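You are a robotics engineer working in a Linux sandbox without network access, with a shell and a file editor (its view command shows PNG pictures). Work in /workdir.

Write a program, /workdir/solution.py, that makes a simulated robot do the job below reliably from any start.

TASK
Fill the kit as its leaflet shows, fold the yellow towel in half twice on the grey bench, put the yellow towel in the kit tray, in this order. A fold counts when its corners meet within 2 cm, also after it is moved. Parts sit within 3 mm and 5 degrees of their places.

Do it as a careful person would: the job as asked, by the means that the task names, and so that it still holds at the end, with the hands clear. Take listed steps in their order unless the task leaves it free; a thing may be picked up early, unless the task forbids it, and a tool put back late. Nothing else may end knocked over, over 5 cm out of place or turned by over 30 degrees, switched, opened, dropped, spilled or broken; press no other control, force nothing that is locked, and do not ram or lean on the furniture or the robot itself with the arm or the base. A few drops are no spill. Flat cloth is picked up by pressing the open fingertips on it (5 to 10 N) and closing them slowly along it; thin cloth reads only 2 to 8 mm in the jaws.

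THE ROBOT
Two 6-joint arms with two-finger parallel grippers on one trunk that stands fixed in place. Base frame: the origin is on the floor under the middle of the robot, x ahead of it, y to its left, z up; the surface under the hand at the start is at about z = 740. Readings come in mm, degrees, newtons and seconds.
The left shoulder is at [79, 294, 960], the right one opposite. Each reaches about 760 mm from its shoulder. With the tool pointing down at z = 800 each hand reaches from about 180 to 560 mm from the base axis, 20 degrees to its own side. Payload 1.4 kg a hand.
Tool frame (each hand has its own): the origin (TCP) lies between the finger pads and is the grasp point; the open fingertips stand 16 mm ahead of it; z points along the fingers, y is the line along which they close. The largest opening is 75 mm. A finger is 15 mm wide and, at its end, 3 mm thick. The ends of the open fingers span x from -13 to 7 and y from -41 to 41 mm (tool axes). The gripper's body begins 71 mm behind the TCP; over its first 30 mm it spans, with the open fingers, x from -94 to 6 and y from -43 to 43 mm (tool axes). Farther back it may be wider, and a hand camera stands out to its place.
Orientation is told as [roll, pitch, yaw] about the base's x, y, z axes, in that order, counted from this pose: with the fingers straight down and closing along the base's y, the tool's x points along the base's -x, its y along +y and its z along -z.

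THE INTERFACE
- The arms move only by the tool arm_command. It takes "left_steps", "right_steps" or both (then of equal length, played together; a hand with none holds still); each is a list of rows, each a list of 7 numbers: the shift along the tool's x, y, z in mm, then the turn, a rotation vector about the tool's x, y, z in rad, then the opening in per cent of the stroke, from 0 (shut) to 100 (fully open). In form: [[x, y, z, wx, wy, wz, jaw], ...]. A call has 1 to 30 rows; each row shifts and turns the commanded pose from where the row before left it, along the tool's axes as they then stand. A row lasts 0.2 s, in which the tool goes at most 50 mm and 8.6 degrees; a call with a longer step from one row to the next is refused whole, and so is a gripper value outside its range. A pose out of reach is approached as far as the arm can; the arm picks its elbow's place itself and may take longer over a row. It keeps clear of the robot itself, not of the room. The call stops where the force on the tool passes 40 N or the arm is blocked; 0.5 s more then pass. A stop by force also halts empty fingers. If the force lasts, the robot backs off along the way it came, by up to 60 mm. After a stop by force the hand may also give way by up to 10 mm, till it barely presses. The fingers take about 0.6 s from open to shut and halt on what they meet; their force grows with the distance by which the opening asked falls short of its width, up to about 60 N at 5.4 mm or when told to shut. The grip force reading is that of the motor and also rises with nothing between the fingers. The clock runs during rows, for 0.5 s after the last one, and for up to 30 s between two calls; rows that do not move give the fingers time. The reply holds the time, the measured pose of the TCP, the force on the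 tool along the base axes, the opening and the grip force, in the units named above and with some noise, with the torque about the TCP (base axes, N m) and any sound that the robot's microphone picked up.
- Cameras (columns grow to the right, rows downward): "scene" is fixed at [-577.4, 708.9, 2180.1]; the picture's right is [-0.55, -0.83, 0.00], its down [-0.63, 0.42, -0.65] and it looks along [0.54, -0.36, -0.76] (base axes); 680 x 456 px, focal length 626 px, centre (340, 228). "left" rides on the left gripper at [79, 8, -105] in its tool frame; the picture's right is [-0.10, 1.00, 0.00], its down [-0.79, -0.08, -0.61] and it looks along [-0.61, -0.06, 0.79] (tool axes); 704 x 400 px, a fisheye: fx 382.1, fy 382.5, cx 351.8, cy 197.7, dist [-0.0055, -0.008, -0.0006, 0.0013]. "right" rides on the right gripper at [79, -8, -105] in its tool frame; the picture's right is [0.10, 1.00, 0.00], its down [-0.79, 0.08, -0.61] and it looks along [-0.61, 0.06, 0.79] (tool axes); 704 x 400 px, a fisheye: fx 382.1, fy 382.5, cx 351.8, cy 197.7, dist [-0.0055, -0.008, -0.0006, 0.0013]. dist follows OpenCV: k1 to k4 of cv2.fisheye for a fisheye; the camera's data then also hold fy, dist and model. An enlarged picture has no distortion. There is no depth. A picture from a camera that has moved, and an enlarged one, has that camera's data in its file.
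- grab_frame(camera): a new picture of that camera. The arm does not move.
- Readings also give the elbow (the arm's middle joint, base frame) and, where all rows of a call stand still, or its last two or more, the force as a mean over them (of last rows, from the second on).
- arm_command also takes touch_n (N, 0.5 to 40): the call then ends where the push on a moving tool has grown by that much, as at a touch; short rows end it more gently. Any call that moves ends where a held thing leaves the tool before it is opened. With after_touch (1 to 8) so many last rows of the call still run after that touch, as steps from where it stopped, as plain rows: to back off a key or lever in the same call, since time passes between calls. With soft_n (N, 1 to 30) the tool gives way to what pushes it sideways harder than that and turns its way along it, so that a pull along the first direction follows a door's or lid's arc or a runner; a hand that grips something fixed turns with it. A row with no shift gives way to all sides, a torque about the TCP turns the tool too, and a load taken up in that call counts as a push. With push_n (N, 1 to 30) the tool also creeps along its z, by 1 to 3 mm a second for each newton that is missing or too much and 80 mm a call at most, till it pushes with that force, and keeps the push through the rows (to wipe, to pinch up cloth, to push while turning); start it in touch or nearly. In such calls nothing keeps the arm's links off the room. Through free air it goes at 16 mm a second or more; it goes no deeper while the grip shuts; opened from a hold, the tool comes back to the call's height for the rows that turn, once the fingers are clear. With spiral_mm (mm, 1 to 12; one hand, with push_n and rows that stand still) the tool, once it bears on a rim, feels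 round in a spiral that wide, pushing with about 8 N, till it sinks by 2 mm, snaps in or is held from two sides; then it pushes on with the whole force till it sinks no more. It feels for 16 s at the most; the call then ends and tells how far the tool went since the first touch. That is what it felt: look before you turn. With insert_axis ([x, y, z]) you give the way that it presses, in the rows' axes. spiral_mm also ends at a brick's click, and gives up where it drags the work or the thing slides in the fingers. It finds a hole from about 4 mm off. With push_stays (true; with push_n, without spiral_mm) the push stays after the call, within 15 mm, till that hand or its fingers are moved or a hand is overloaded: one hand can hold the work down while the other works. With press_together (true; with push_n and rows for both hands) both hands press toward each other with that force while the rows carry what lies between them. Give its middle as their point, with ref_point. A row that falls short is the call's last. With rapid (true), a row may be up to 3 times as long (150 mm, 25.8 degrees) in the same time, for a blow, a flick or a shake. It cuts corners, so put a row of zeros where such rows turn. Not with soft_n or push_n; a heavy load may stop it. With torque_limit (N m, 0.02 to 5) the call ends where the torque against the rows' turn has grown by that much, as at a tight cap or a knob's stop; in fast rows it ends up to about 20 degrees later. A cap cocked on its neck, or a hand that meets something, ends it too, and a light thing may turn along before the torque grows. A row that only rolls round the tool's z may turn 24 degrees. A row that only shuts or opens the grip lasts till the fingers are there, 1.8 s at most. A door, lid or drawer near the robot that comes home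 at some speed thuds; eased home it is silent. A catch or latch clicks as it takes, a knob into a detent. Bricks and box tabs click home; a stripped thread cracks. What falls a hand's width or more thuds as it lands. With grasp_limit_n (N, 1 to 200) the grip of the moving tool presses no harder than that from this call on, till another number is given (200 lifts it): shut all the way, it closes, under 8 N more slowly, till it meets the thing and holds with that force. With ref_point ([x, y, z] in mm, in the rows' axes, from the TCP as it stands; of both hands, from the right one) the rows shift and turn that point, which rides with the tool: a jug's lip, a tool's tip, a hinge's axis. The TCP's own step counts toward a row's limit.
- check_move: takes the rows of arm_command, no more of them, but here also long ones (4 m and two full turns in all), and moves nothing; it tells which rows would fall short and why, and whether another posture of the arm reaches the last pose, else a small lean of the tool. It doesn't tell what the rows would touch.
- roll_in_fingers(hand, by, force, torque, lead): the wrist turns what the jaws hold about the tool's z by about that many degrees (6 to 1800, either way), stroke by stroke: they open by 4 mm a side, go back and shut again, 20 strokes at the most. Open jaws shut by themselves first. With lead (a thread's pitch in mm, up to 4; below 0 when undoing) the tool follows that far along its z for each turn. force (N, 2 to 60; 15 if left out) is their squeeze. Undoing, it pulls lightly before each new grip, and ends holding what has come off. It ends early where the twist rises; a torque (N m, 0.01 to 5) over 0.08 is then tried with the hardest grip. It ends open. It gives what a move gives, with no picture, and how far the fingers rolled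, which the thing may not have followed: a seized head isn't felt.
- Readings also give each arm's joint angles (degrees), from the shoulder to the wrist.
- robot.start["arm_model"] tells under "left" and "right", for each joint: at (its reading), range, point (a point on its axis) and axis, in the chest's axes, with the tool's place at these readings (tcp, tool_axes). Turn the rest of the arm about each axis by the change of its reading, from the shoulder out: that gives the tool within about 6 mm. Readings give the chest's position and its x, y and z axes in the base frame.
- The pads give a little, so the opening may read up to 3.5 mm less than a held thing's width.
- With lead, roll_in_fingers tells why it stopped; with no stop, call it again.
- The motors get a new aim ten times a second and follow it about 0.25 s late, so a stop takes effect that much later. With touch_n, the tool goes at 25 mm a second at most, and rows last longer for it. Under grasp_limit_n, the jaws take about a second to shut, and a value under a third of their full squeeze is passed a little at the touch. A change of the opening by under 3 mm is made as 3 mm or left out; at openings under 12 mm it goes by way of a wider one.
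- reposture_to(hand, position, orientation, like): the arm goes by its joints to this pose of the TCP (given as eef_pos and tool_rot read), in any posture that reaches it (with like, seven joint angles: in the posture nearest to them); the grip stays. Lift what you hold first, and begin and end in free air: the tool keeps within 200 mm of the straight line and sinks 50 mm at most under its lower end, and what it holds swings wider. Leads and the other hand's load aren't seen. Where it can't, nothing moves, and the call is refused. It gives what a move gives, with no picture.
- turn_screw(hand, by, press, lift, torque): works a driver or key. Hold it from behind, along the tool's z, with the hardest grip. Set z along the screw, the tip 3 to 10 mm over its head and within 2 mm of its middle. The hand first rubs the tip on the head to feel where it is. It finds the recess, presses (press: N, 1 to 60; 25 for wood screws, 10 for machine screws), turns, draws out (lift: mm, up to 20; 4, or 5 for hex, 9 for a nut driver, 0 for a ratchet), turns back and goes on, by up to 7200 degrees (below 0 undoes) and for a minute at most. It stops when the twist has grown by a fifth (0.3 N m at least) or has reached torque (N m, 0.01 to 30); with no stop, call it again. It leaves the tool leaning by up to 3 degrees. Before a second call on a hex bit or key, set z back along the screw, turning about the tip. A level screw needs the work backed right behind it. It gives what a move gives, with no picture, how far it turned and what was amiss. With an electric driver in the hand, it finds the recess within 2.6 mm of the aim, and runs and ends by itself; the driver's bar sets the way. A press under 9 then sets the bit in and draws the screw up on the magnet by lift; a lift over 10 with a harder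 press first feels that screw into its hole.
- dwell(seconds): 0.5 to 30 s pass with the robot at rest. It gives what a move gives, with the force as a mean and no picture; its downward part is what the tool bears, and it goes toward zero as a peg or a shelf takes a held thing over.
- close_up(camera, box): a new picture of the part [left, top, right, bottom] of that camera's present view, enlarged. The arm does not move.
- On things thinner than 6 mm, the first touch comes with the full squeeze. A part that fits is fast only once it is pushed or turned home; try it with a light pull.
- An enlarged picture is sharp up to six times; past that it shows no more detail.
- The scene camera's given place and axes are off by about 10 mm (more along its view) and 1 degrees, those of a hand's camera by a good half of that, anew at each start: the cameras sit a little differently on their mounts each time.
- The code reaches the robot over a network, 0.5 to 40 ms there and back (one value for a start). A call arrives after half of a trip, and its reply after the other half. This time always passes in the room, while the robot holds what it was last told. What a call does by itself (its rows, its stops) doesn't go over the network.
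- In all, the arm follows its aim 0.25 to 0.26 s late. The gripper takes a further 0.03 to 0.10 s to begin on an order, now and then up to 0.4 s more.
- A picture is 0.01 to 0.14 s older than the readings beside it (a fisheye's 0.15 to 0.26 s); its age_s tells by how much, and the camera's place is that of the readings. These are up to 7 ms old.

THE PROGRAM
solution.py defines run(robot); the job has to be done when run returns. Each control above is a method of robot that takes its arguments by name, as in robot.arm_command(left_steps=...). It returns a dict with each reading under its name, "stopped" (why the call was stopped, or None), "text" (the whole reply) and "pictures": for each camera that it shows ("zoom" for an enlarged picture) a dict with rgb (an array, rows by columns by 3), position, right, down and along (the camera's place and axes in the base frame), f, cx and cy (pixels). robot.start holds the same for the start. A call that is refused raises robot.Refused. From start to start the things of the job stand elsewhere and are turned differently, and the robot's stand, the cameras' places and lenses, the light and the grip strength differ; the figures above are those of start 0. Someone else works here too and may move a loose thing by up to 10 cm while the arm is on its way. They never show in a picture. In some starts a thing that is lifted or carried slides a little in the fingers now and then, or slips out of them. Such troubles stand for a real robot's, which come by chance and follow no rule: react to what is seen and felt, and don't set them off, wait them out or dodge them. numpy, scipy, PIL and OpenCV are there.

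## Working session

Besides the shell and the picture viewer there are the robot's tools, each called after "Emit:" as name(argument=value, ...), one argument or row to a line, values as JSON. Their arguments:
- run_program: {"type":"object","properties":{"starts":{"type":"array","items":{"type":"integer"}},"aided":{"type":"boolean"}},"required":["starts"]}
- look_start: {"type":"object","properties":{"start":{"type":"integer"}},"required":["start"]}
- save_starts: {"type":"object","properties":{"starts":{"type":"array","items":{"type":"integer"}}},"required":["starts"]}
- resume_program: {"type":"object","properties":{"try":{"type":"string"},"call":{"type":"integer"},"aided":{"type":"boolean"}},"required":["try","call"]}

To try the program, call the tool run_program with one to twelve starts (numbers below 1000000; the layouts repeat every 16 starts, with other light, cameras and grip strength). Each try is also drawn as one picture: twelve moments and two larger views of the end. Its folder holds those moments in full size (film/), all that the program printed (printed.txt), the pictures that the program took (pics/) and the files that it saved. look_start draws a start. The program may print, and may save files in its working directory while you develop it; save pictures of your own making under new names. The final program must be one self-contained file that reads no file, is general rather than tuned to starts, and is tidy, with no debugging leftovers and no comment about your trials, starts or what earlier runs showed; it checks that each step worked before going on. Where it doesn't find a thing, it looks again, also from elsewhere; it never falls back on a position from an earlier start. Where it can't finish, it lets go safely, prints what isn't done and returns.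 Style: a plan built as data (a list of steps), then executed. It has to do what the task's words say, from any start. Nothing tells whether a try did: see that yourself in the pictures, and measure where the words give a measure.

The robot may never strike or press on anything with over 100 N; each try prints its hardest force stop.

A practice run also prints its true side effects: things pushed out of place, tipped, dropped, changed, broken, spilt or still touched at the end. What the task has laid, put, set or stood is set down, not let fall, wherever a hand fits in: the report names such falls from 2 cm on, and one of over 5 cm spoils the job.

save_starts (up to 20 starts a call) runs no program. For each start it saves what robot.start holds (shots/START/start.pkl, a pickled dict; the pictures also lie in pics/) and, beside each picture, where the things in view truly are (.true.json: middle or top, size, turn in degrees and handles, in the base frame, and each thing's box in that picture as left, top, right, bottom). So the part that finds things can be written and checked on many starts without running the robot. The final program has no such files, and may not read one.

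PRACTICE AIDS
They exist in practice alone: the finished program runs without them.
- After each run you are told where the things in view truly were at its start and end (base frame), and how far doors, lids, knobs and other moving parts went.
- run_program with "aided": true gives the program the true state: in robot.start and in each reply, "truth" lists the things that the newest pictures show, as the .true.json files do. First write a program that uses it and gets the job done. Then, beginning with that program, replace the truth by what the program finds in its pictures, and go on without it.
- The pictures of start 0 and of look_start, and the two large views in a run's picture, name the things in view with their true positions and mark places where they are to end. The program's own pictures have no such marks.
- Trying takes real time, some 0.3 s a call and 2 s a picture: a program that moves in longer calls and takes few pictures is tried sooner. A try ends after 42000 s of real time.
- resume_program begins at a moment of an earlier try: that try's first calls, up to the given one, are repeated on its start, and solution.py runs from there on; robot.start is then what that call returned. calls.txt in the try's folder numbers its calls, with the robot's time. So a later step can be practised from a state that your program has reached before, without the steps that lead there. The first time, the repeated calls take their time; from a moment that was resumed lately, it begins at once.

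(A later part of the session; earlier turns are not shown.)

```bash
cd /workdir; cat src/i_fold.py src/j_plan.py; cat go.sh mk.sh lg.sh; ls src dev
```

```text
# ---------------------------------------------------------------- folding the towel

# The cloth that the loop of the second fold's crease takes up.
CREASE_LOOP = 14.0


def ahead(work, x, y):
    """The frame on the bench that faces as the robot does, so far ahead and to the left of the point between its shoulders."""
    return pose(raised((work.left.shoulder + work.right.shoulder) / 2), yawed(work.facing)) @ pose([x, y, 0])


def folding_place(work, aside=0.0):
    """The middle of the stretch of bench that both hands reach best.

    With `aside` = 1, it lies as far left as suits the left hand at its far side and the right at its near side.
    """
    x, y = (work.left.shoulder + work.right.shoulder)[:2] / 2
    middle = max(BENCH[0, 0] + 40, x + 205) + TOWEL_SIDE / 2
    return np.array([middle, max(y + aside * 0.42 * (middle - x), 50)])


def slide_tray(work, goal):
    """Take the tray by its side wall and slide it to this pose."""
    arm, wall = work.right, np.array([-15, TRAY_WALL / 2 - TRAY_HALF[1], 11])
    work.park(work.left)
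    for _ in range(4):
        refind_tray(work, arm)
        distance, angle = gap(work.tray, goal)
        if distance < 12 and angle < 5:
            return
        leans = np.arange(-20, 45, 4)
        grips = tip_pose(wall, hand_axes(0, leans))
        room = np.min([hand_room(work, arm, tray @ grips, 30) for tray in (work.tray, goal)], 0)
        grip = grips[np.argmax(np.minimum(room, 1) - 0.01 * abs(leans))]
        arm.jaw = 30
        work.swing(arm, shifted(work.tray @ grip, 35 * UP))
        work.move({arm: [work.tray @ grip]}, step=10)
        work.set_jaws({arm: 0}, grasp_limit_n=40)
        if arm.width > TRAY_WALL / 3:
            work.move({arm: [goal @ grip]}, step=12, rest=1)
            work.settle({arm: goal @ grip}, 4)
            work.bear_down([arm], 0)
            work.tray = levelled(arm.tool @ inverse(grip))
        work.set_jaws({arm: 30})
        work.move({arm: [shifted(arm.tool, 50 * UP)]}, step=15)
    raise Failure("the tray would not slide")


def make_room(work):
    """Slide the tray to the right, out of the way of the towel."""
    y = np.clip(folding_place(work)[1] - 400, BENCH[0, 1] + TRAY_HALF[1] + 25, 0)
    slide_tray(work, pose([0, y, 0]))


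def trail_out(work):
    """Lift the towel by the corner that stands out most, or failing that anywhere, and trail it out across the bench."""
    shape = work.towel
    middle = shape.points.mean(0)
    corners = sorted(shape.corners(), key=lambda corner: corner.doubt - length(corner.tip - middle) / 20 + work.random.uniform())
    spots = [corner.hem(side) for corner in corners for side in (1, -1)]
    spots += [(0.7 * point + 0.3 * middle, 90) for point in shape.points[::30]]
    tools = next(filter(None, (plan_pinch(work, [place], [axis], [(axis - 90, axis + 90)], 10) for place, axis in spots)), None)
    if tools is None:
        raise Failure("the towel cannot be reached")
    log('trail', [(a.hand, t[:2, 3]) for a, t in tools.items()])
    hover(work, tools, 50)
    pinch(work, tools)
    hanger = Hanger(work, tools, 90)
    hanger.go([at_height(hanger.frame, 180)])
    hanger.lay(pose(raised(folding_place(work) + [-20, -110]), yawed(90)), 1.3 * TOWEL_SIDE)


def hang_out(work, tools):
    """Lift the towel by two spots of its rim, stretch it and lay it down toward the robot."""
    middle = folding_place(work, 0.4)
    hover(work, tools, 50)
    pinch(work, tools)
    hanger = Hanger(work, tools, 0)
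    hanger.go([at_height(hanger.frame, 120), pose(raised(middle + [40, 0], TOWEL_SIDE + 30))])
    if hanger.loaded:
        hanger.tighten()
    end = pose(raised(middle + [15 + 35 * (work.towel.share < 0.5) - TOWEL_SIDE / 2, 0]))
    hanger.lay(end, TOWEL_SIDE - 25, work.leaflet_room(end[:3, 3]) / np.cos(np.radians(LEAFLET_LEAN)) - 15)


def edge_grips(work):
    """Pinches at the two corners of the outline that most likely span one of the towel's edges, or None."""
    shape, pairs = work.towel, []
    if shape.share < 0.36 and length(np.ptp(shape.points, axis=0)) < 400:
        return None
    for first, second in itertools.permutations(shape.corners(), 2):
        span, along = length(second.tip - first.tip), unit(second.tip - first.tip)
        bulge = -((shape.points - first.tip) @ left_of(along)).min()
        doubt = (min(first.doubt, 3) + min(second.doubt, 3) + abs(span - TOWEL_SIDE + 8) / 22 + bulge / 30
                 - (2 if shape.share > 0.93 else 0.3) * along[1] + work.random.uniform(0, 0.4))
        if span > 0.7 * TOWEL_SIDE and doubt < 8:
            pairs.append((doubt, *zip(first.hem(1), second.hem(-1))))
    for doubt, places, axes in sorted(pairs, key=lambda pair: pair[0]):
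        tools = plan_pinch(work, places, axes, np.add.outer(axes, [-90, 90]), 20)
        log('pair', doubt, np.ravel(places), np.round(axes), tools is not None)
        if tools:
            return tools
    return None


def lies_flat(work):
    """Whether the towel lies open, after any turned-up corners have been smoothed out."""
    for smoothed in (False, True):
        _, size, stray = work.towel.rectangle()
        turned_up = [corner for corner in work.towel.quadrangle() if corner.bluntness > (19 if smoothed else 13)]
        if size.min() < 0.93 * TOWEL_SIDE or stray > (16 if smoothed else 30):
            return False
        if smoothed or not turned_up and stray < 16:
            return not turned_up
        for corner in turned_up:
            pat(work, corner, sweep=True)
        see_towel(work)


def spread_towel(work):
    """Lift the towel and lay it out again till it lies flat; where that brings no gain, start afresh from a corner."""
    wanted = 0
    for _ in range(8):
        see_towel(work)
        if lies_flat(work):
            return
        tools = edge_grips(work) if work.towel.share > wanted else None
        wanted = max(min(work.towel.share + 0.1, 0.75), wanted + 0.09) if tools else 0
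        if tools:
            hang_out(work, tools)
        else:
            trail_out(work)
        mark(work)
    raise Failure("the towel does not lie flat yet")


def fold_once(work):
    """Hang the towel up by its far edge, trail its other edge onto the bench and bring the held edge down on that."""
    frame, (depth, width), _ = work.towel.rectangle()
    hem, yaw = frame @ pose([depth / 2, 0, 0], yawed(180)), heading(frame[:3, 0])
    places = apply(hem, [[13, side * (width / 2 - 37), 0] for side in (-1, 1)])
    tools = plan_pinch(work, places, [yaw + 90] * 2, [yaw] * 2)
    if tools is None:
        raise Failure("the towel's far corners cannot be reached")
    hover(work, tools, 50)
    guess, hem = hem, lying_end(work, hem, width, map(work.look, work.arms))
    log(rel(hem))
    pinch(work, {arm: hem @ inverse(guess) @ tool for arm, tool in tools.items()}, hem[:3, 3])
    log(tips(work, hem), rel(hem))
    hanger, end = Hanger(work, work.arms, yaw + 180), ahead(work, 450, 40) @ pose([0, 0, 0], yawed(180))
    grip = inverse(hem) @ hanger.frame
    hang, bar = depth - grip[0, 3], end @ grip @ pose([-grip[0, 3], 0, 0])
    hanger.go([hanger.frame @ twist([x, 0, z, 0, tilt, 0]) for x, z, tilt in ((8, 35, 25), (40, 115, 50), (60, 255, 55))])
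    hanger.go([blend(hanger.frame, bar @ twist([-95, 0, hang + 25, 0, 60, 0]), share) for share in (0.5, 1)], rest=5)
    say(work, 'hung')
    stations = ((-87, hang + 11, 60), (25, hang - 24, 60), (75, hang - 52, 60), (135, hang - 132, 60), (110, 100, 40),
                (90, 55, 20), (75, 20, 0))
    hanger.go([bar @ twist([x, 0, z, 0, tilt, 0]) for x, z, tilt in stations], 20, 2)
    say(work, 'over')
    if not hanger.loaded:
        raise Failure("the towel slipped from the fingers")
    end = lying_end(work, end, width, map(work.look, work.arms))
    log(rel(end))
    hanger.widen(2)
    hanger.go([shifted(end @ grip, z * UP) for z in (16, 11)], 8, 1)
    work.settle({arm: arm.aim for arm in work.arms})
    work.move({arm: [shifted(arm.aim, -7 * UP)] for arm in work.arms}, step=3)
    log(tips(work, end), rel(end))
    work.expect_towel(end, [-30, -width / 2 - 30], [200, width / 2 + 30])
    work.towel_size = np.array([depth / 2, width])
    unpinch(work, end[:3, 3])
    rise(work, work.arms)


def centre_crease(work, end, width, depth):
    """Move the held end till the crease halves the strip; returns the frame of the end that lies on the bench."""
    for last_look in (False, False, False, True):
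        if not has_cloth(work.left):
            raise Failure("the towel slipped from the fingers")
        work.tag = 'snap'
        views = [work.look(work.right)]
        hem = lying_end(work, end, width, views)
        crease = lying_end(work, hem @ pose([depth / 2, 0, 0], yawed(180)), width, views, 9)
        near, far = apply(inverse(end), [hem[:3, 3], crease[:3, 3]])[:, 0]
        end, short = end @ pose([near, 0, 0]), 2 * (far - near) + CREASE_LOOP - depth
        log('short', short, tips(work, end)[0], work.left.width, rel(end))
        if abs(short) < 3 or last_look:
            return end
        work.move({work.left: [shifted(work.left.aim, -short * end[:3, 0])]}, step=6, rest=2)


def fold_again(work):
    """Turn the doubled towel's right end over onto its left end with the left hand, and stroke it flat."""
    (left, right), (frame, (width, depth), _) = work.arms, work.towel.rectangle()
    end, yaw, line = frame @ pose([0, depth / 2, 0], yawed(-90)), heading(frame[:3, 0]), 15
    tools, cost = cheapest({left: pinches(work, left, apply(end, [depth - 16, line, 0]), yaw + 90, yaw, 3)})
    if cost >= IMPOSSIBLE:
        raise Failure("the towel's right end cannot be reached")
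    hover(work, tools, 60)
    pinch(work, tools, frame[:3, 3])
    log(tips(work, end), rel(end))
    taken = left.tool @ pose(FINGERTIP * UP)
    x, y, _ = apply(inverse(end), taken[:3, 3])
    turned = end @ pose([depth - x + 22, y, 0], hand_axes(90, 8, -45))
    arc = [at_height(blend(taken, turned, share), z) @ pose(-FINGERTIP * UP)
           for share, z in ((0.02, 30), (0.15, 72), (0.35, 92), (0.55, 92), (0.75, 72), (0.9, 42), (1, 11))]
    work.move({left: [eased(work, {left: tool})[left] for tool in arc]}, 15, 2)
    say(work, 'over')
    work.expect_towel(end, [-30, -width / 2 - 30], [200, width / 2 + 30])
    work.towel_size, right.jaw = np.array([width, depth / 2]), 0
    work.reach(right, eased(work, {right: end @ pose([depth / 2 - 10, -40, 150], hand_axes(90, -14, 12))})[right])
    end = centre_crease(work, end, width, depth)
    pin = apply(end, [depth / 2 - 28, line, 0])
    hold_down(work, right, pin)
    work_jaws(work, [left], [12, 18, 18], end[:3, 3] - 500 * UP)
    work.move({left: [shifted(left.tool, x * end[:3, 0] + z * UP) for x, z in ((-45, 18), (-50, 50))]}, step=10)
    for goal in apply(end, [[-20, line, 0], [-15, 20 - width / 2, 0], [-15, width / 2 - 14, 0]]):
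        stroke(work, left, pin + 45 * unit(goal - pin), goal)
    rise(work, work.arms)


def check_fold(work, layers):
    """See that the towel's outline is the rectangle that the last fold should have left."""
    see_towel(work, 1.0 + layers)
    _, size, stray = work.towel.rectangle()
    excess = size - work.towel_size
    if excess.min() < -14 or excess.max() > 14 or stray > 12:
        raise Failure("the towel's corners do not meet")


def stow_towel(work):
    """Take the folded towel by its crease, turn it toward the tray and draw it over the wall into the bay."""
    size, hanger = work.towel.rectangle()[1], take_crease(work)
    middle = pose([size[1] / 2 - 24, 0, 0])
    end = work.tray @ pose(BAY_MIDDLE, yawed(90)) @ inverse(middle)
    turning = at_height(hanger.frame, 36) @ middle, end @ pose([260, 0, 32]) @ middle @ pose([0, 0, 0], yawed(0))
    hanger.go([blend(*turning, share) @ inverse(middle) for share in np.linspace(0, 1, 6)], 10)
    say(work, 'turned')
    hanger.go([end @ pose([x, 0, z]) for x, z in ((215, 90), (140, 90), (65, 60), (0, 26))], 12, 1)
    work_jaws(work, hanger.hands, [14, 20, 20], hanger.frame[:3, 3] - 100 * UP)
    hanger.go([end @ pose([-42, 0, 42]), end @ pose([-70, 0, 80])], 8)
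    say(work, 'out')
    work.expect_towel(work.tray, [-70, -130], [170, 130])


def pat_towel(work):
    """Press the four stacked corners flat."""
    see_towel(work, TRAY_FLOOR + 5, convex=True)
    pat(work, work.towel.quadrangle()[2])


def check_tray(work):
    """See that the towel lies inside the tray's bay, still folded."""
    see_towel(work, TRAY_FLOOR + 5, convex=True)
    _, size, stray = work.towel.rectangle()
    if abs(apply(inverse(work.tray), raised(work.towel.points)) - BAY_MIDDLE).max() > TRAY_HALF[1]:
        raise Failure("the towel is not inside the bay")
    if abs(size - work.towel_size).max() > 18 or stray > 18:
        raise Failure("the towel has come unfolded")


def fetch_tray(work):
    """Slide the tray back to where it was found."""
    if gap(work.tray, np.eye(4))[0] > 12:
        slide_tray(work, np.eye(4))


# ---------------------------------------------------------------- the plan

def let_go(work):
    """Lower whatever the hands hold, release it and rise clear."""
    for arm in work.arms:
        arm.forget_command()
    laden = [arm for arm in work.arms if arm.jaw < 5 and has_cloth(arm)]
    if laden:
        lowered = {arm: [at_height(arm.tool, min(arm.tool[2, 3], GRIP_HEIGHT - PAD_AHEAD))] for arm in laden}
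        work.move(lowered, step=10, touch_n=12)
        work.set_jaws({arm: arm.width + JAW_SPARE for arm in laden})
    low = [arm for arm in work.arms if arm.tool[2, 3] < 80]
    if low:
        work.move({arm: [drawn_back(arm.tool), at_height(work.outward(arm, drawn_back(arm.tool), 60 * (len(low) - 1)), 110)]
                   for arm in low}, step=12)


def clear_hands(work):
    for arm in work.arms:
        work.park(arm)


@dataclass(frozen=True)
class Step:
    """One step of the plan. When it fails, the work is taken up again `back` steps before it."""

    task: str
    action: Callable
    arguments: tuple = ()
    back: int = 0
    tries: int = 2


JOB = [
    Step("find the kit tray", find_tray),
    Step("calibrate the left arm", calibrate_arm, ("left",)),
    Step("calibrate the right arm", calibrate_arm, ("right",)),
    Step("find the leaflet", find_leaflet),
    Step("read the leaflet", read_leaflet, back=1),
    Step("find the kit's parts", find_parts),
    Step("put the ink jars in their pockets", fill_pockets, ("jar",), back=1, tries=3),
    Step("put the stamps in their pockets", fill_pockets, ("stamp",), back=2, tries=3),
    Step("check the kit", check_kit, back=3, tries=3),
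    Step("slide the tray aside", make_room),
    Step("spread the towel", spread_towel, tries=8),
    Step("fold the towel once", fold_once, back=1, tries=5),
    Step("check the first fold", check_fold, (2,), back=2, tries=6),
    Step("fold the towel again", fold_again, back=1, tries=5),
    Step("check the second fold", check_fold, (4,), back=4, tries=6),
    Step("put the towel in the tray", stow_towel, back=1, tries=6),
    Step("pat the towel's corners flat", pat_towel),
    Step("check the towel in the tray", check_tray, back=7, tries=4),
]
TIDYING = [
    Step("slide the tray back", fetch_tray),
    Step("take the hands clear", clear_hands),
]


def execute(work, plan):
    """Work through the plan; returns the steps that are left undone."""
    position, failures = 0, Counter()
    while position < len(plan):
        step = plan[position]
        try:
            step.action(work, *step.arguments)
            position += 1
        except (Failure, work.robot.Refused) as trouble:
            print(f"Trouble in the step '{step.task}': {trouble}.")
            let_go(work)
            failures[step] += 1
            if failures[step] == step.tries:
                break
            position -= step.back
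    return plan[position:]


def run(robot):
    work = Workplace(robot)
    undone = execute(work, JOB) + execute(work, TIDYING)
    print("Not done: " + "; ".join(step.task for step in undone) if undone else "The job is done.")
#!/bin/bash
cd /workdir; printf '@guarded\ndef run(robot):steps(robot,%s)\n' "$1" > dev/m4.py; ./mk.sh dev/m4.py
#!/bin/bash
cd /workdir; cat src/[a-y]_*.py dev/dbg.py "$@" > solution.py; python3 -m py_compile solution.py; cat src/[a-y]_*.py > dev/sol.py; cat >> dev/sol.py <<'F'

import pickle
np.set_printoptions(precision=1,suppress=True,linewidth=200)
VIEWS=[{}]
def log(*a):print(*a)
def views(run):
    L=pickle.load(open(f'/workdir/runs/{run}/views.pkl','rb'))
    for l in L:
        v=View.__new__(View);v.__dict__.update(l['view']);
        if v.rgb.ndim<3:v.rgb=cv2.imdecode(v.rgb,-1);v.clear=cv2.imdecode(v.clear,-1)
        v.clear=v.clear.astype(np.float32);l['view']=v
    return L
def TT(truth):
    t=truth['kit tray'];return inverse(pose([*t['centre'][:2],740],yawed(t['yaw']+90)))
def _mk(c,d):o=c.__new__(c);o.__dict__.update(d);return o
def _work(d):
    w=_mk(Workplace,d);w.left,w.right=w.arms=[_mk(Arm,{**a,'lens':_mk(View,a['lens'])}) for a in d['arms']];w.orders=[_mk(Part,o) for o in d['orders']]
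    w.parts={w.orders[i]:_mk(Part,p) for i,p in d['parts'].items()};w.filled={w.orders[i] for i in d['filled']};w.towel=d['towel'] and _mk(Shape,d['towel']);return w
def cp(run,n):return _work(pickle.load(open(f'/workdir/runs/{run}/cp{n}.pkl','rb'))['w'])
def say(*a):pass
F
#!/bin/bash
cd /workdir; for r in $(ls runs | tail -${1:-1}); do [ ${1:-1} -gt 1 ] && echo "== $r"; grep -v -E " hold |seated|plan seats| take |refind|'jar'| down 1 |CP next [1-9] ${2:+|$2}" runs/$r/out.txt | sed 's/\.\([] ,]\)/\1/g; s/ ,/,/g' | cut -c1-${3:-190}; done
dev:
cal
cal.pkl
chk.pkl
cp
dbg.py
det.pkl
e1.py
e2.py
e3.py
e4.py
e5.py
e6.py
e7.py
e8.py
e9.py
ed.py
ex.py
f1.py
f2.py
fake.py
fe.py
fe2.py
fe3.py
fe4.py
h1.py
h2.py
k1.py
k2.py
k3.py
lib0.py
m1.py
m10.py
m11.py
m2.py
m3.py
m4.py
m5.py
m6.py
m7.py
m8.py
m9.py
m_left_0.png
m_left_12.png
m_left_4.png
m_left_8.png
m_right_0.png
m_right_12.png
m_right_4.png
m_right_8.png
m_scene_0.png
m_scene_12.png
m_scene_4.png
m_scene_8.png
mask_0_left.png
mask_0_right.png
mask_14_left.png
mask_14_right.png
mask_5_left.png
mask_5_right.png
mask_9_left.png
mask_9_right.png
mo.py
mont.py
n1.py
n2.py
n3.py
o.txt
p1.py
pair.pkl
par.txt
pf.py
pf2.py
pf3.py
pf4.py
pv.py
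r1.py
sol.py
state12.pkl
t1.py
t10.py
t11.py
t12.py
t13.py
t14.py
t15.py
t16.py
t17.py
t2.py
t3.py
t4.py
t5.py
t6.py
t7.py
t8.py
t9.py
v.png
v1.png
vf.py
vis0.py
vn.py
vs.py
vsc.py
vv.sh
vw.py
vz.py

src:
a_base.py
b_tray.py
c_cell.py
d_parts.py
e_leaflet.py
f_kit.py
g_towel.py
h_cloth.py
i_fold.py
j_plan.py
```

```bash
cd /workdir; cat src/c_cell.py; cat dev/dbg.py; cat dev/ed.py dev/ex.py dev/fake.py dev/vv.sh
```

```text
# ---------------------------------------------------------------- the workplace

BENCH = np.array([[-200.0, -440.0], [420.0, 800.0]])
LEAFLET_LEAN, LEAFLET_HEIGHT = 30.0, 275.0


class Workplace(Rig):
    """The robot together with what it knows of the bench."""

    def __init__(self, robot):
        super().__init__(robot)
        self.tray = np.eye(4)
        self.leaflet = None
        self.orders = []
        self.parts = {}
        self.filled = set()
        self.towel = None
        self.towel_size = None
        self.towel_area = raised(grid([-170, 170], [150, 550], 30)).reshape(-1, 3)
        self.random = np.random.default_rng(0)

    @property
    def taken(self):
        return [order.place for order in self.filled]

    @property
    def facing(self):
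        return heading(self.right.stand[:3, 0])

    def expect_towel(self, frame, low, high):
        self.towel_area = apply(frame, raised(grid(low, high, 30))).reshape(-1, 3)

    def leaflet_room(self, points):
        """Distance of points from the leaflet; till it is found, from all the space behind the tray."""
        if self.leaflet is None:
            return TRAY_HALF[0] + 0.25 * points[..., 2] - points[..., 0]
        foot, half_width = self.leaflet
        x, y, z = np.moveaxis(apply(inverse(foot), points), -1, 0)
        lean = np.radians(LEAFLET_LEAN)
        return outside(z * np.sin(lean) - x * np.cos(lean), abs(y) - half_width, z - LEAFLET_HEIGHT)

    def tray_room(self, points):
        x, y, z = np.moveaxis(apply(inverse(self.tray), points), -1, 0)
        beyond = outside(abs(x) - TRAY_HALF[0], abs(y) - TRAY_HALF[1])
        walls = np.minimum(abs(beyond + TRAY_WALL / 2), abs(x - FOAM_END - TRAY_WALL / 2)) - TRAY_WALL / 2
        return np.min([outside(beyond, z - TRAY_FLOOR), outside(beyond, x - FOAM_END, z - FOAM_TOP),
                       outside(np.maximum(beyond, walls), z - TRAY_RIM)], 0)

    def drawn_in(self, arm, bearing, z=200.0):
        return pose(raised(arm.shoulder[:2] + 300 * toward(bearing), z), hand_axes(bearing))

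    def route(self, arm, goal, floor):
        """A way to the pose through free air above `floor`, with the hand drawn in if need be."""
        first, last = (at_height(tool, max(tool[2, 3], floor)) for tool in (arm.tool, goal))
        bearings = [arm.bearing(tool[:3, 3]) for tool in (first, last)]
        near, far = (self.drawn_in(arm, bearing, floor + 20) for bearing in bearings)
        high = [self.drawn_in(arm, bearing) for bearing in bearings]
        routes, other = [], self.other(arm)
        for detour in ([], [near], [far], high[:1], high[1:], high):
            path = arm.joint_path([first, *detour, last])
            path[:, 2, 3] = np.maximum(path[:, 2, 3], floor)
            room = np.min([self.leaflet_room(apply_each(path, arm.outline(arm.width))).min(1) - 45,
                           arm.body_room(path) - 5, arms_apart((arm, path), (other, other.tool[None]))[:, 0] - 25], 0)
            routes.append((np.maximum(-room, 0).max() + 4 * len(routes), [first, *path, goal]))
        return min(routes, key=lambda route: route[0])[1]

    def swing(self, arm, goal, floor=110.0):
        """Go to a pose through free air; returns whether the hand got there."""
        for extra in (0, 0, 50):
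            self.move({arm: self.route(arm, goal, floor + extra)}, rest=2)
            if gap(arm.tool, goal)[0] < 14:
                return True
            log('RESYNC', gap(arm.tool, goal))
            arm.forget_command()
        return False

    def reach(self, arm, goal, floor=110.0):
        if not self.swing(arm, goal, floor):
            raise Failure(f"the {arm.hand} hand did not get where it was sent")

    def outward(self, arm, tool, distance):
        """The pose shifted to the arm's own side."""
        return shifted(tool, distance * unit(arm.shoulder - self.other(arm).shoulder))

    def parking(self, arm):
        return self.drawn_in(arm, self.facing + (65 if arm is self.left else -65), 220)

    def is_parked(self, arm):
        return gap(arm.tool, self.parking(arm))[0] < 40

    def park(self, arm):
        """Fold the arm away to its own side."""
        if not self.is_parked(arm):
            self.reach(arm, self.parking(arm))

    def lookouts(self, arm, count=30000):
        """A random choice of tool poses in free air from which the camera can look round."""
        bearing = np.radians(self.random.uniform(-110, 110, count))
        reach, z = self.random.uniform(170, 620, count), self.random.uniform(110, 400, count)
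        places = np.c_[arm.pivot[:2] + reach[:, None] * toward(np.degrees(bearing)), BENCH_HEIGHT + z]
        wrists = self.random.uniform([-65, -45, -110], [20, 45, 110], (count, 3))
        axes = turn(bearing[:, None] * UP) @ Rotation.from_euler("YXZ", wrists, degrees=True).as_matrix()
        tools = arm.stand @ pose(places, axes @ FINGERS_DOWN)
        tools = tools[arm.slack(tools) > 5]
        points = apply_each(tools, arm.outline(arm.width))
        free = (points[..., 2] > 90) & (self.leaflet_room(points) > 45)
        return tools[free.all(1) & (arm.body_room(tools) > 35)]

    @staticmethod
    def in_sight(arm, tools, points, border=12):
        """For each tool pose, which of the points its camera would have in plain view."""
        lens = arm.lens
        lens.frame, lens.clear = arm.mount, np.ones_like(lens.clear)
        for hull in gripper_hulls(arm.width):
            lens.hide(hull, border + 8)
        pixels = lens.pixels(apply_each(inverse(tools @ arm.mount), points))
        inside = ((pixels > border) & (pixels < lens.size - border)).all(-1)
        columns, rows = np.moveaxis(np.clip(pixels, 0, lens.size - 1).astype(int), -1, 0)
        return inside & (lens.clear[rows, columns] > 0)

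    def face(self, arm, points, border=20, within=400, normal=UP, steepness=0.7):
        """Take the camera to where it sees most of the points well; returns which it sees."""
        tools = self.lookouts(arm)
        sight = (tools @ arm.mount)[:, None, :3, 3] - points
        squareness = unit(sight) @ normal
        seen = self.in_sight(arm, tools, points, border) & (length(sight) < within) & (squareness > steepness)
        effort = length(arm.angles_for(tools) - arm.angles_for(arm.tool))
        best = np.argmax((seen * (1 + squareness)).mean(1) - 0.02 * effort)
        if seen[best].any():
            self.swing(arm, tools[best])
        return seen[best]

    def survey(self, arm, points, most, **wishes):
        """Pictures that between them show the points."""
        for _ in range(most):
            seen = self.face(arm, points, **wishes)
            if seen.any():
                yield self.look(arm)
            if seen.all() or not seen.any():
                return
            points = points[~seen]


def find_tray(work):
    """Look round for the tray, and found the bench frame on it."""
    work.set_jaws({arm: 0 for arm in work.arms})
    work.park(work.left)
    arm = work.right
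    for reach, bearing in itertools.product((260, 350), (30, -10, 55, -45)):
        place = raised(arm.shoulder[:2] + reach * toward(bearing), 230)
        work.move({arm: arm.joint_path([arm.tool, pose(place, hand_axes(bearing - 25))])}, rest=2)
        view = work.look(arm)
        tray = search_tray(view)
        if tray is not None:
            arm.calibrate([(view.read_frame, inverse(tray) @ view.frame)])
            work.left.rough_stand = arm.rough_stand
            work.left.set_errors(work.left.errors)
            return
    raise Failure("the kit tray is nowhere to be seen")


def foam_marks(work):
    return apply(work.tray, raised(grid([-160, -108], [-52, 108], 27), FOAM_TOP)).reshape(-1, 3)


def calibrate_arm(work, hand, wanted=10):
    """Learn the arm's errors by looking at the tray from many postures."""
    arm, other = work.arms if hand == "left" else work.arms[::-1]
    work.park(other)
    marks = foam_marks(work)
    sightings, visited = [], [arm.angles_for(arm.tool)]
    for _ in range(3 * wanted):
        tools = work.lookouts(arm)
        sight = (tools @ arm.mount)[:, :3, 3] - marks.mean(0)
        tools = tools[(length(sight) < 400) & (unit(sight)[:, 2] > 0.7)]
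        tools = tools[np.argsort(-work.in_sight(arm, tools, marks, 20).mean(1), kind="stable")[:60]]
        angles = arm.angles_for(tools)
        novelty = length((angles[:, None] - visited) * [2, 1, 1, 1, 1.5, 0.7]).min(1)
        visited.append(angles[np.argmax(novelty)])
        work.swing(arm, tools[np.argmax(novelty)])
        view = work.look(arm)
        tray = track_tray(view, work.tray, (14, 9, 6, 4, 3, 2, 2)) if sightings else None
        tray = search_tray(view) if tray is None else tray
        if tray is None:
            log('cal lost')
            continue
        sightings.append((view.read_frame, work.tray @ inverse(tray) @ view.frame))
        misfit = arm.calibrate(sightings)
        if misfit.max() > 4:
            log('cal pop', hand, len(sightings), misfit.round(1))
            sightings.pop(int(np.argmax(misfit)))
            arm.calibrate(sightings)
        if len(sightings) == wanted:
            log('cal', hand, misfit.round(1))
            arm.calibrated = True
            return
    raise Failure(f"the {hand} arm could not be calibrated on the tray")


def refind_tray(work, arm):
    """Look where the tray stands now."""
    for shift in ([0, 0, 0], [0, -90, 0], [0, 90, 0], [90, 0, 0]):
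        work.face(arm, foam_marks(work) + shift, border=50, within=450)
        view = work.look(arm)
        tray = track_tray(view, work.tray, (12, 8, 5, 3, 2, 2), work.taken)
        tray = search_tray(view, work.taken) if tray is None else tray
        if tray is not None:
            log('refind', tray[:3, 3], heading(tray[:3, 0]))
            work.tray = levelled(tray)
            return
    raise Failure("the kit tray was lost from sight")

import pickle, time
np.set_printoptions(precision=1,suppress=True,linewidth=200)
_T0=time.time()
def log(*a):
    import re
    t=' '.join(map(str,a));t=re.sub(r'np\.\w+|array|, dtype=\w+|[()]','',t);t=re.sub(r'(\.\d\d)\d+',r'\1',t);t=re.sub(r' +',' ',t).replace('[ ','[').replace(' ]',']')
    with open('out.txt','a') as f:print(f'{getattr(Rig,"n",0)}:',t,file=f)
_call=Rig.call;Rig.n=0;SETTLE=[];Rig.truth={};VIEWS=[]
def _dcall(self,control,**k):
    r=_call(self,control,**k);Rig.n+=1;self.last=r
    for t in r.get('truth') or []:
        if 'centre' in t:Rig.truth[t['name']]=t
    if r.get('stopped') and 'touch' not in str(r['stopped']):log('STOP',r['stopped'])
    if 'out of reach' in r.get('text',''):log('REACH',[l[:11]+l[56:190] for l in r['text'].split('\n') if 'out of reach' in l],*([[np.degrees(a.angles_for(a.aim)).round() for a in self.arms],arms_apart(*[(a,a.aim[None]) for a in self.arms])] if 'other arm' in r['text'] else []))
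    return r
Rig.call=_dcall
_look=Rig.look
def _dlook(self,arm,at=None):
    v=_look(self,arm,at);d=dict(v.__dict__);d['clear']=(v.clear>0);VIEWS.append(dict(view=d,n=Rig.n,hand=arm.hand,tool=arm.tool,width=arm.width,truth=dict(Rig.truth),T0=getattr(Rig,'T0',None),tag=getattr(self,'tag','')));return v
Rig.look=_dlook
def save_state(w,f='state.pkl'):
    pickle.dump(dict(arms=[(a.rough_stand,a.errors) for a in w.arms],truth=Rig.truth,extra={k:v for k,v in w.__dict__.items() if k in('tray','leaflet','bench')}),open(f,'wb'))
def save_views():
    for v in VIEWS:
        d=v['view'];d['rgb']=cv2.imencode('.jpg',d['rgb'],[cv2.IMWRITE_JPEG_QUALITY,97,cv2.IMWRITE_JPEG_SAMPLING_FACTOR,cv2.IMWRITE_JPEG_SAMPLING_FACTOR_444])[1];d['clear']=cv2.imencode('.png',np.uint8(d['clear']))[1]
    pickle.dump(VIEWS,open('views.pkl','wb'))
def load_state(w,S):
    for a,(r,e) in zip(w.arms,S['arms']):a.rough_stand=r;a.set_errors(e);a.calibrated=True
    w.__dict__.update(S['extra']);Rig.truth.update(S['truth'])
def TT():
    t=Rig.truth['kit tray'];return inverse(pose([*t['centre'][:2],740],yawed(t['yaw']+90)))
import traceback
def guarded(f):
    def run(robot):
        try:f(robot)
        except Failure as e:log('FAILURE',e)
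        except Exception:open('out.txt','a').write(traceback.format_exc()[-900:])
        finally:save_views();log('real time',round(time.time()-_T0))
    return run

import os,hashlib
def startup(robot):
    w=Workplace(robot);key=hashlib.md5(robot.start['pictures']['scene']['rgb'][::40,::40].tobytes()[:0]+repr((robot.start['pictures']['scene']['position'],robot.start['left_eef_pos'])).encode()).hexdigest()[:8];f=f'/workdir/dev/cal/{key}.pkl'
    if os.path.exists(f):
        load_state(w,pickle.load(open(f,'rb')));w.set_jaws({a:0 for a in w.arms});w.park(w.left)
    else:
        find_tray(w)
        for h in HANDS:calibrate_arm(w,h)
        save_state(w,f)
    return w
def C():return apply(Rig.T0,Rig.truth['yellow towel']['own_corners']).round().astype(int) if 'yellow towel' in Rig.truth else np.zeros(0)
def CC():
    c=C()
    if not len(c):return ''
    if np.ptp(c[:,:2],axis=0).max()<60:
        c=c[np.argsort(c[:,2],kind='stable')];return f'{c[0].tolist()} {(c[1:]-c[0]).tolist()} SPREAD {length(c[:,None]-c).max():.0f}'.replace(', ',',')
    return str(c.tolist()).replace(', ',',')
SNAP={}
def snap(w,a,r=50):
    w.tag='end';w.look(a,apply(a.tool,np.array(list(itertools.product((-r*.8,r*.8),(-r,r),(16,))))+[15,0,0]))
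def peek(w,p=None,r=200):
    S=View(pickle.load(open(SCENE,'rb'))['pictures']['scene'])
    p=np.mean([apply(a.tool,[0,0,16]) for a in w.arms if not w.is_parked(a)],0) if p is None else p
    c=S.project(apply(inverse(w.right.stand),p));h=r*626/1800
    pic=w.call('close_up',camera='scene',box=[int(c[0]-1.4*h),int(c[1]-h),int(c[0]+1.4*h),int(c[1]+h)])['pictures']['zoom']
    v=View(pic);d=dict(v.__dict__);d['clear']=v.clear>0;VIEWS.append(dict(view=d,n=Rig.n,hand='scene',truth=dict(Rig.truth),T0=Rig.T0,tag='snap'))
SCENE='/workdir/shots/0/start.pkl'
def full(w,*arms):
    for a in arms:w.tag='snap';w.look(a)
def say(w,t,extra=None):
    log(t,*[(a.width,round(apply(a.tool,[0,0,16])[2])) for a in w.arms],CC() if extra is None else [e.round() for e in extra.values()])
    if extra is None and Rig.k in SNAP:snap(w,getattr(w,SNAP[Rig.k]))
def show(w):
    s=w.towel;f,size,stray=s.rectangle()
    log('shape',round(s.share,2),f[:2,3].round(),round(heading(f[:3,0])),size.round(),round(stray),[round(c.bluntness) for c in s.quadrangle()] if stray<30 else '',CC())
def mark(w):checkpoint(w,Rig.k,'mark')
def _key(r):return '/workdir/dev/cp/%.1f_%.0f_%.0f.pkl'%(r['clock'],*[np.round(sum(r[h+'_eef_pos'])/5) for h in HANDS])
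def checkpoint(w,k,name):
    r=w.call('dwell',seconds=.5);rb=w.robot;w.robot=None
    import io,sys
    S=dict(w=_plain(w),n=Rig.n,k=k,truth=Rig.truth,T0=getattr(Rig,'T0',None),pos=r['left_eef_pos']+r['right_eef_pos']);pickle.dump(S,open(_key(r),'wb'));pickle.dump(S,open(f'cp{Rig.n}.pkl','wb'));w.robot=rb;log('CP next',k,name,'t',r['clock'],round(time.time()-_T0))
def _plain(w):
    d=dict(w.__dict__);d.pop('last',0);d.pop('left');d.pop('right');d['arms']=[{**a.__dict__,'lens':{**a.lens.__dict__,'rgb':None,'clear':np.uint8(a.lens.clear)}} for a in w.arms]
    d['orders']=[o.__dict__ for o in w.orders];d['parts']={w.orders.index(o):p.__dict__ for o,p in w.parts.items()};d['filled']=[w.orders.index(o) for o in w.filled];d['towel']=w.towel and w.towel.__dict__;return d
def _mk(c,d):o=c.__new__(c);o.__dict__.update(d);return o
def _work(d):
    w=_mk(Workplace,d);w.left,w.right=w.arms=[_mk(Arm,{**a,'lens':_mk(View,a['lens'])}) for a in d['arms']];w.orders=[_mk(Part,o) for o in d['orders']]
    w.parts={w.orders[i]:_mk(Part,p) for i,p in d['parts'].items()};w.filled={w.orders[i] for i in d['filled']};w.towel=d['towel'] and _mk(Shape,d['towel']);return w
def restore(robot):
    import glob
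    r=robot.start
    if r['clock']==0:
        Rig.truth.update({t['name']:t for t in r.get('truth') or [] if 'centre' in t})
        w=startup(robot)
        if Rig.truth:Rig.T0=TT()
        return w,0
    L=[pickle.load(open(f,'rb')) for f in glob.glob('/workdir/dev/cp/*.pkl') if abs(float(f.split('/')[-1].split('_')[0])-r['clock'])<.35]
    S=min(L,key=lambda S:length(np.subtract(S['pos'],r['left_eef_pos']+r['right_eef_pos'])));w=_work(S['w']);w.robot=robot;Rig.n=S['n'];Rig.truth.update(S['truth']);Rig.T0=S['T0'];return w,S['k']
def steps(robot,first=None,last=99,fails=99,snaps={}):
    SNAP.update(snaps)
    w,k=restore(robot);k=max(k,3) if first is None else first;L=JOB+TIDYING;F=Counter()
    w.__dict__.setdefault('towel_area',raised(grid([-170,170],[150,550],30)).reshape(-1,3));w.__dict__.setdefault('towel_size',np.array([320,335]))
    while k<min(len(L),last):
        s=L[k];Rig.k=k
        try:s.action(w,*s.arguments);k+=1
        except (Failure,robot.Refused) as e:
            log('FAIL',s.task,e);let_go(w);F[s]+=1;k-=s.back
            if F[s]==s.tries or sum(F.values())>=fails:last=0
        checkpoint(w,k,s.action.__name__)
    return w

def rel(f):return str(apply(inverse(f),apply(Rig.T0,Rig.truth['yellow towel']['own_corners'])).round().astype(int).tolist()).replace(', ',',') if 'yellow towel' in Rig.truth else ''
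def tips(w,f):return [apply(inverse(f)@a.tool,16*UP).round() for a in w.arms]
class F:
    def __init__(s,n):
        import glob;s.p=glob.glob(f'/workdir/src/{n}_*.py')[0] if len(n)==1 else '/workdir/'+n;s.t=open(s.p).read()
    def sub(s,a,b,new):
        i=s.t.index(a);j=s.t.index(b,i+1) if b else len(s.t);s.t=s.t[:i]+new+s.t[j:];return s.w()
    def rep(s,a,b):
        assert a in s.t,a;s.t=s.t.replace(a,b);return s.w()
    def w(s):open(s.p,'w').write(s.t);return s
import sys
exec(open('/workdir/dev/sol.py').read())
for f in sys.argv[1:-1]:exec(open(f).read())
exec(open('/workdir/dev/fake.py').read())
exec(open(sys.argv[-1]).read())
# offline kinematic stand-in: exec after sol.py
class Fake:
    class Refused(Exception):pass
    def __init__(s,w):s.w=w;s.tr=[];s.quiet=False;s.c={};s.c0={a:a.command for a in w.arms}
    def arm_command(s,**k):
        w=s.w;r={'stopped':None,'text':''};P={}
        n=max(len(k.get(a.hand+'_steps',[])) for a in w.arms)
        for a in w.arms:
            t=a.read_tool;c=s.c.setdefault(a,s.c0[a]);L=[]
            for row in k.get(a.hand+'_steps',[[0]*6+[a.jaw/.75]]*n):
                s.c[a]=c=c@pose(row[:3],turn(np.array(row[3:6])));t=c if apply(a.true_pose(c),16*UP)[2]>-4 else t;L.append(t)
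            P[a]=a.true_pose(np.array(L))
            r[a.hand+'_eef_pos']=t[:3,3];r[a.hand+'_tool_rot']=Rotation.from_matrix(t[:3,:3]@FINGERS_DOWN).as_euler('xyz',degrees=True);r[a.hand+'_width']=max(row[6]*.75,4)
        ap=np.diag(arms_apart(*P.items())).min()
        s.tr.append(P)
        if not s.quiet:print(n,'apart %.0f'%ap,*[f"| {apply(P[a][-1],16*UP).round().astype(int)} j{np.degrees(a.angles_for(P[a][-1])[3:]).round().astype(int)} sl {a.slack(P[a]).min():.0f} rm {hand_room(w,a,P[a]).min():.0f}" for a in w.arms])
        return r
def say(w,t,*a):print('--',t)
def rel(*a):return ''
def snap(*a):pass
def full(*a):pass
def C():return np.zeros(0)
SETTLE=[]
def lying_end(w,g,*a):return g
def see_towel(*a,**k):pass
def rect(w,c,yaw,size):
    cells=grid([-400,-500],[500,800],CELL);l=apply(inverse(pose(raised(c),yawed(yaw))),raised(cells))
    w.towel=Shape((abs(l[...,:2])<np.array(size)/2).all(-1),cells[0,0],False)
def tips(*a):return ''
def peek(*a):pass
cd /workdir/dev; python3 vs.py 1 3 1; python3 vn.py ${1:-3} ${2:-0.7}; python3 -c "
import cv2,numpy as np
a,b=cv2.imread('v1.png'),cv2.imread('v.png');cv2.imwrite('v.png',np.hstack([a,cv2.resize(b,(a.shape[0]*b.shape[1]//b.shape[0],a.shape[0]))]))"
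```

```bash
cd /workdir; ls runs | tail -8; ./lg.sh 4 "left the tool" 220
```

```text
102_start0
103_start0
104_start0
105_start0
106_start0
107_start0
108_start0
109_start0
== 106_start0
375: 48.35
379: lying end [2.5 -9.5 -1.6] 4460 0.27 0.01 [85.8 -146.1 0]
379: [[338,-56,3],[338,-61,1],[0,-71,1],[10,-67,4]]
384: shut 4.0, 3 53.8, 207 [[75,184,3],[80,184,1],[56,-122,23],[53,-108,32]]
384: [[49, -17, 3], [-431, 254, 207]] [[330,-58,3],[330,-63,1],[23,-47,23],[37,-44,32]]
385: [[6,77,3],[6,82,1],[182,50,120],[159,54,123]]
387: over 3.4, 26 53.8, 207 [[75,184,3],[80,184,1],[52,112,38],[51,129,32]]
389: lying end [2.9 3.3 0.2] 3594 0.35 0.01 [-75.8 186.1 0]
392: [[53, 17, 12], [754, -262, 207]] [[0,68,4],[-1,73,1],[67,53,27],[50,51,17]]
397: [[53, 17, 12], [139, 10, 5]] [[-1,68,4],[-1,73,1],[67,53,27],[50,51,17]]
399: [[-3,63,3],[-2,69,1],[19,55,32],[-4,51,3]]
402: [[-19, 15, 44], [138, 10, 5]] [[-3,64,2],[-2,69,1],[-24,70,3],[-19,73,1]]
405: [[-19, 63, 44], [138, 10, 5]] [[-5,62,2],[-4,68,1],[-32,69,8],[-22,72,1]]
408: [[-20, -60, 45], [138, 10, 5]] [[-3,65,2],[-2,71,1],[-25,74,9],[-20,75,1]]
411: risen 0.0, 106 0.0, 74 [73,189,1] [[4,18,0],[-6,1,1],[3,23,8]] SPREAD 25
416: shape 0.26 [-2 126] 0 [153 176] 7 [5, 4, 3, 4] [73,189,1] [[4,18,0],[-6,1,1],[3,23,8]] SPREAD 25
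417: CP next 15 fold2 t 889.5 211
417: real time 211
== 107_start0
382: shut 6.1, 2 53.8, 207 [[74,189,3],[79,189,1],[68,-143,6],[65,-138,10]]
382: [[292, 14, 2], [757, -256, 207]] [[1,76,3],[1,81,1],[333,69,6],[327,66,10]]
384: over 3.6, 22 53.8, 207 [[75,190,3],[80,190,1],[64,84,24],[63,90,27]]
385: lying end [-3 1.1 0.1] 3496 0.42 0.00 [-78 192.1 0]
388: [[57, 15, 12], [760, -256, 207]] [[-3,76,4],[-3,82,1],[96,69,15],[79,66,33]]
396: stroked 0.0, 44 0.0, 3 [79,196,1] [[-5,1,2],[2,-31,4],[2,-23,6]] SPREAD 33
398: stroked 0.0, 46 0.0, 3 [79,196,1] [[-6,1,2],[2,-31,5],[-6,-22,8]] SPREAD 33
400: stroked 0.0, 45 0.0, 3 [79,197,1] [[-5,2,2],[2,-28,4],[-4,-16,6]] SPREAD 31
402: risen 0.0, 104 0.0, 71 [79,197,1] [[-5,2,2],[2,-28,4],[-4,-16,5]] SPREAD 31
404: CP next 14 fold_again t 875.4 173
407: shape 0.26 [-0 114] 0 [154 170] 3 [4, 3, 1, 3] [79,197,1] [[-5,2,2],[2,-28,4],[-4,-16,5]] SPREAD 31
408: CP next 15 check_fold t 888.7 182
408: crease 36.58 ['left', -1, 20, 'right', 0, 0]
415: shut 11.2, 4 0.0, 209 [80,199,1] [[-6,2,2],[1,-28,4],[-3,-16,5]] SPREAD 31
416: raised 10.1, 47 0.0, 209 [67,200,1] [[-6,2,2],[3,-27,4],[-2,-16,5]] SPREAD 30
418: before 10.1, 48 55.8, 41 [67,199,1] [[-6,2,2],[3,-28,4],[-2,-16,5]] SPREAD 31
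419: under 10.1, 48 55.8, 39 [67,198,1] [[-6,2,2],[3,-27,4],[-2,-16,5]] SPREAD 30
420: taken 10.0, 48 4.9, 42 [65,193,1] [[-5,3,2],[-2,-15,4],[3,-26,4]] SPREAD 30
423: alone 30.0, 202 4.4, 42 [65,194,1] [[-6,2,2],[3,-26,3],[-1,-14,4]] SPREAD 29
424: turned 30.0, 202 4.4, 39 [119,33,1] [[-6,2,2],[4,-26,4],[3,-19,6]] SPREAD 30
427: out 30.0, 202 20.2, 90 [126,-219,6] [[-2,-5,2],[6,-30,4],[8,-31,8]] SPREAD 33
428: CP next 16 stow_towel t 943.4 337
430: shape 0.27 [54 -312] 2 [161 175] 6 [10, 4, 7, 6] [126,-219,6] [[-2,-5,2],[6,-30,4],[8,-31,8]] SPREAD 33
434: pat 30.0, 202 0.0, 9 [125,-220,6] [[-1,-5,1],[7,-29,4],[9,-30,8]] SPREAD 32
436: CP next 17 pat_towel t 963.6 355
438: shape 0.27 [53 -311] 2 [160 174] 6 [8, 3, 7, 5] [126,-220,6] [[-2,-4,2],[6,-30,4],[8,-30,8]] SPREAD 32
439: CP next 18 check_tray t 971.0 360
451: CP next 19 fetch_tray t 995.8 395
453: CP next 20 clear_hands t 1002.5 399
453: real time 399
== 108_start0
382: shut 6.7, 2 53.8, 207 [[75,185,3],[80,184,1],[65,-143,5],[64,-137,15]]
382: [[290, 13, 2], [757, -256, 207]] [[5,77,3],[6,82,1],[332,66,5],[326,65,15]]
384: over 3.8, 14 53.8, 207 [[75,186,4],[81,186,1],[65,82,10],[63,96,35]]
386: lying end [3.5 4.1 -5.2] 4143 0.26 0.01 [-74.7 192.8 0]
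386: lying end [-3.1 -9.7 4] 5418 0.27 0.00 [74.4 13.2 0]
386: short 20.56 [67 15 14] 3.8 [[0,77,4],[0,83,1],[104,66,10],[90,65,35]]
388: lying end [-23.7 7.7 -4.9] 4681 0.40 0.02 [-71.1 216.2 0]
388: lying end [-5.3 -5.8 3] 4867 0.26 0.00 [74.5 34 0]
388: short 24.24 [69 16 14] 3.8 [[3,79,4],[4,85,1],[107,68,10],[93,66,35]]
390: lying end [-24.6 7.9 -4.9] 4967 0.38 0.02 [-71 240.8 0]
390: lying end [-4.6 -5.8 3.9] 4458 0.30 0.00 [75 60.6 0]
390: short 22.83 [69 16 14] 3.8 [[3,79,4],[4,85,1],[107,68,10],[93,66,35]]
392: lying end [-22.8 7.5 -5] 5047 0.37 0.02 [-71.4 263.8 0]
392: lying end [-5.5 -5.8 3.2] 4348 0.38 0.00 [74 81.3 0]
392: short 24.69 [70 15 14] 3.8 [[4,79,4],[5,84,1],[108,67,10],[93,65,35]]
400: stroked 0.0, 46 0.0, 2 [82,253,1] [[-5,1,2],[1,-53,2],[0,-35,6]] SPREAD 54
402: stroked 0.0, 46 0.0, 2 [81,254,1] [[-6,0,2],[1,-52,4],[-7,-31,9]] SPREAD 53
404: stroked 0.0, 46 0.0, 2 [82,254,1] [[-6,2,2],[1,-54,2],[-6,-25,8]] SPREAD 56
406: risen 0.0, 107 0.0, 69 [82,253,1] [[-6,3,2],[1,-54,2],[-6,-24,8]] SPREAD 57
408: CP next 14 fold_again t 879.5 171
413: shape 0.27 [0 170] -2 [155 175] 6 [4, 2, 0, 3] [82,253,1] [[-6,3,2],[1,-54,2],[-6,-24,8]] SPREAD 57
414: CP next 15 check_fold t 896.5 184
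414: real time 184
== 109_start0
385: shut 2.8, 1 53.8, 210 [[59,286,3],[64,290,1],[41,-41,10],[45,-6,5]]
385: [[296, 12, 1], [857, -251, 210]] [[6,73,3],[2,78,1],[333,52,10],[298,57,5]]
387: over 2.8, 8 53.8, 210 [[60,287,3],[64,291,1],[32,235,42],[44,219,19]]
390: lying end [-0.2 3.5 -2.8] 3245 0.33 0.02 [-88.2 294.5 0]
390: lying end [-12.6 -13.6 3.3] 5129 0.42 0.01 [73.6 113.3 0]
390: short 40.14 [64 14 8] 2.8 [[5,74,3],[1,78,1],[57,46,42],[73,57,19]]
392: lying end [-39 -0.6 5.6] 4299 0.57 0.04 [-92.2 322.1 0]
392: lying end [-13 10.6 -4.4] 5271 0.43 0.02 [71.3 153.1 0]
392: short 40.26 [63 13 8] 2.8 [[10,74,3],[6,78,1],[56,46,41],[72,58,18]]
394: lying end [-30.1 3.7 -3.2] 4863 0.52 0.04 [-88.5 364.2 0]
394: lying end [-5.8 -18.9 3.2] 5041 0.40 0.02 [77.6 188.3 0]
394: short 27.13 [53 13 8] 2.8 [[5,75,3],[1,79,1],[46,46,41],[61,58,18]]
396: lying end [-23 6 -5.4] 5175 0.46 0.04 [-86.2 390.2 0]
396: lying end [-5 -17.1 6.3] 5150 0.42 0.02 [71.3 213.2 0]
396: short 25.63 [49 14 9] 2.8 [[4,75,3],[0,79,1],[42,47,42],[58,59,19]]
404: stroked 0.0, 42 0.0, 3 [65,383,1] [[-6,-1,2],[-10,-9,3],[-4,-17,10]] SPREAD 20
406: stroked 0.0, 44 0.0, 3 [61,383,1] [[-6,0,2],[-10,-9,3],[-14,-13,13]] SPREAD 23
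408: stroked 0.0, 41 0.0, 3 [60,386,1] [[-6,0,2],[-10,-6,3],[-12,-10,7]] SPREAD 17
410: risen 0.0, 96 0.0, 77 [60,386,1] [[-6,0,2],[-10,-6,3],[-12,-10,8]] SPREAD 18
412: CP next 14 fold_again t 896.3 223
416: shape 0.26 [-21 306] -1 [156 169] 3 [4, 3, 4, 3] [60,386,1] [[-6,0,2],[-10,-6,3],[-12,-10,8]] SPREAD 18
417: CP next 15 check_fold t 912.9 233
417: real time 233
```

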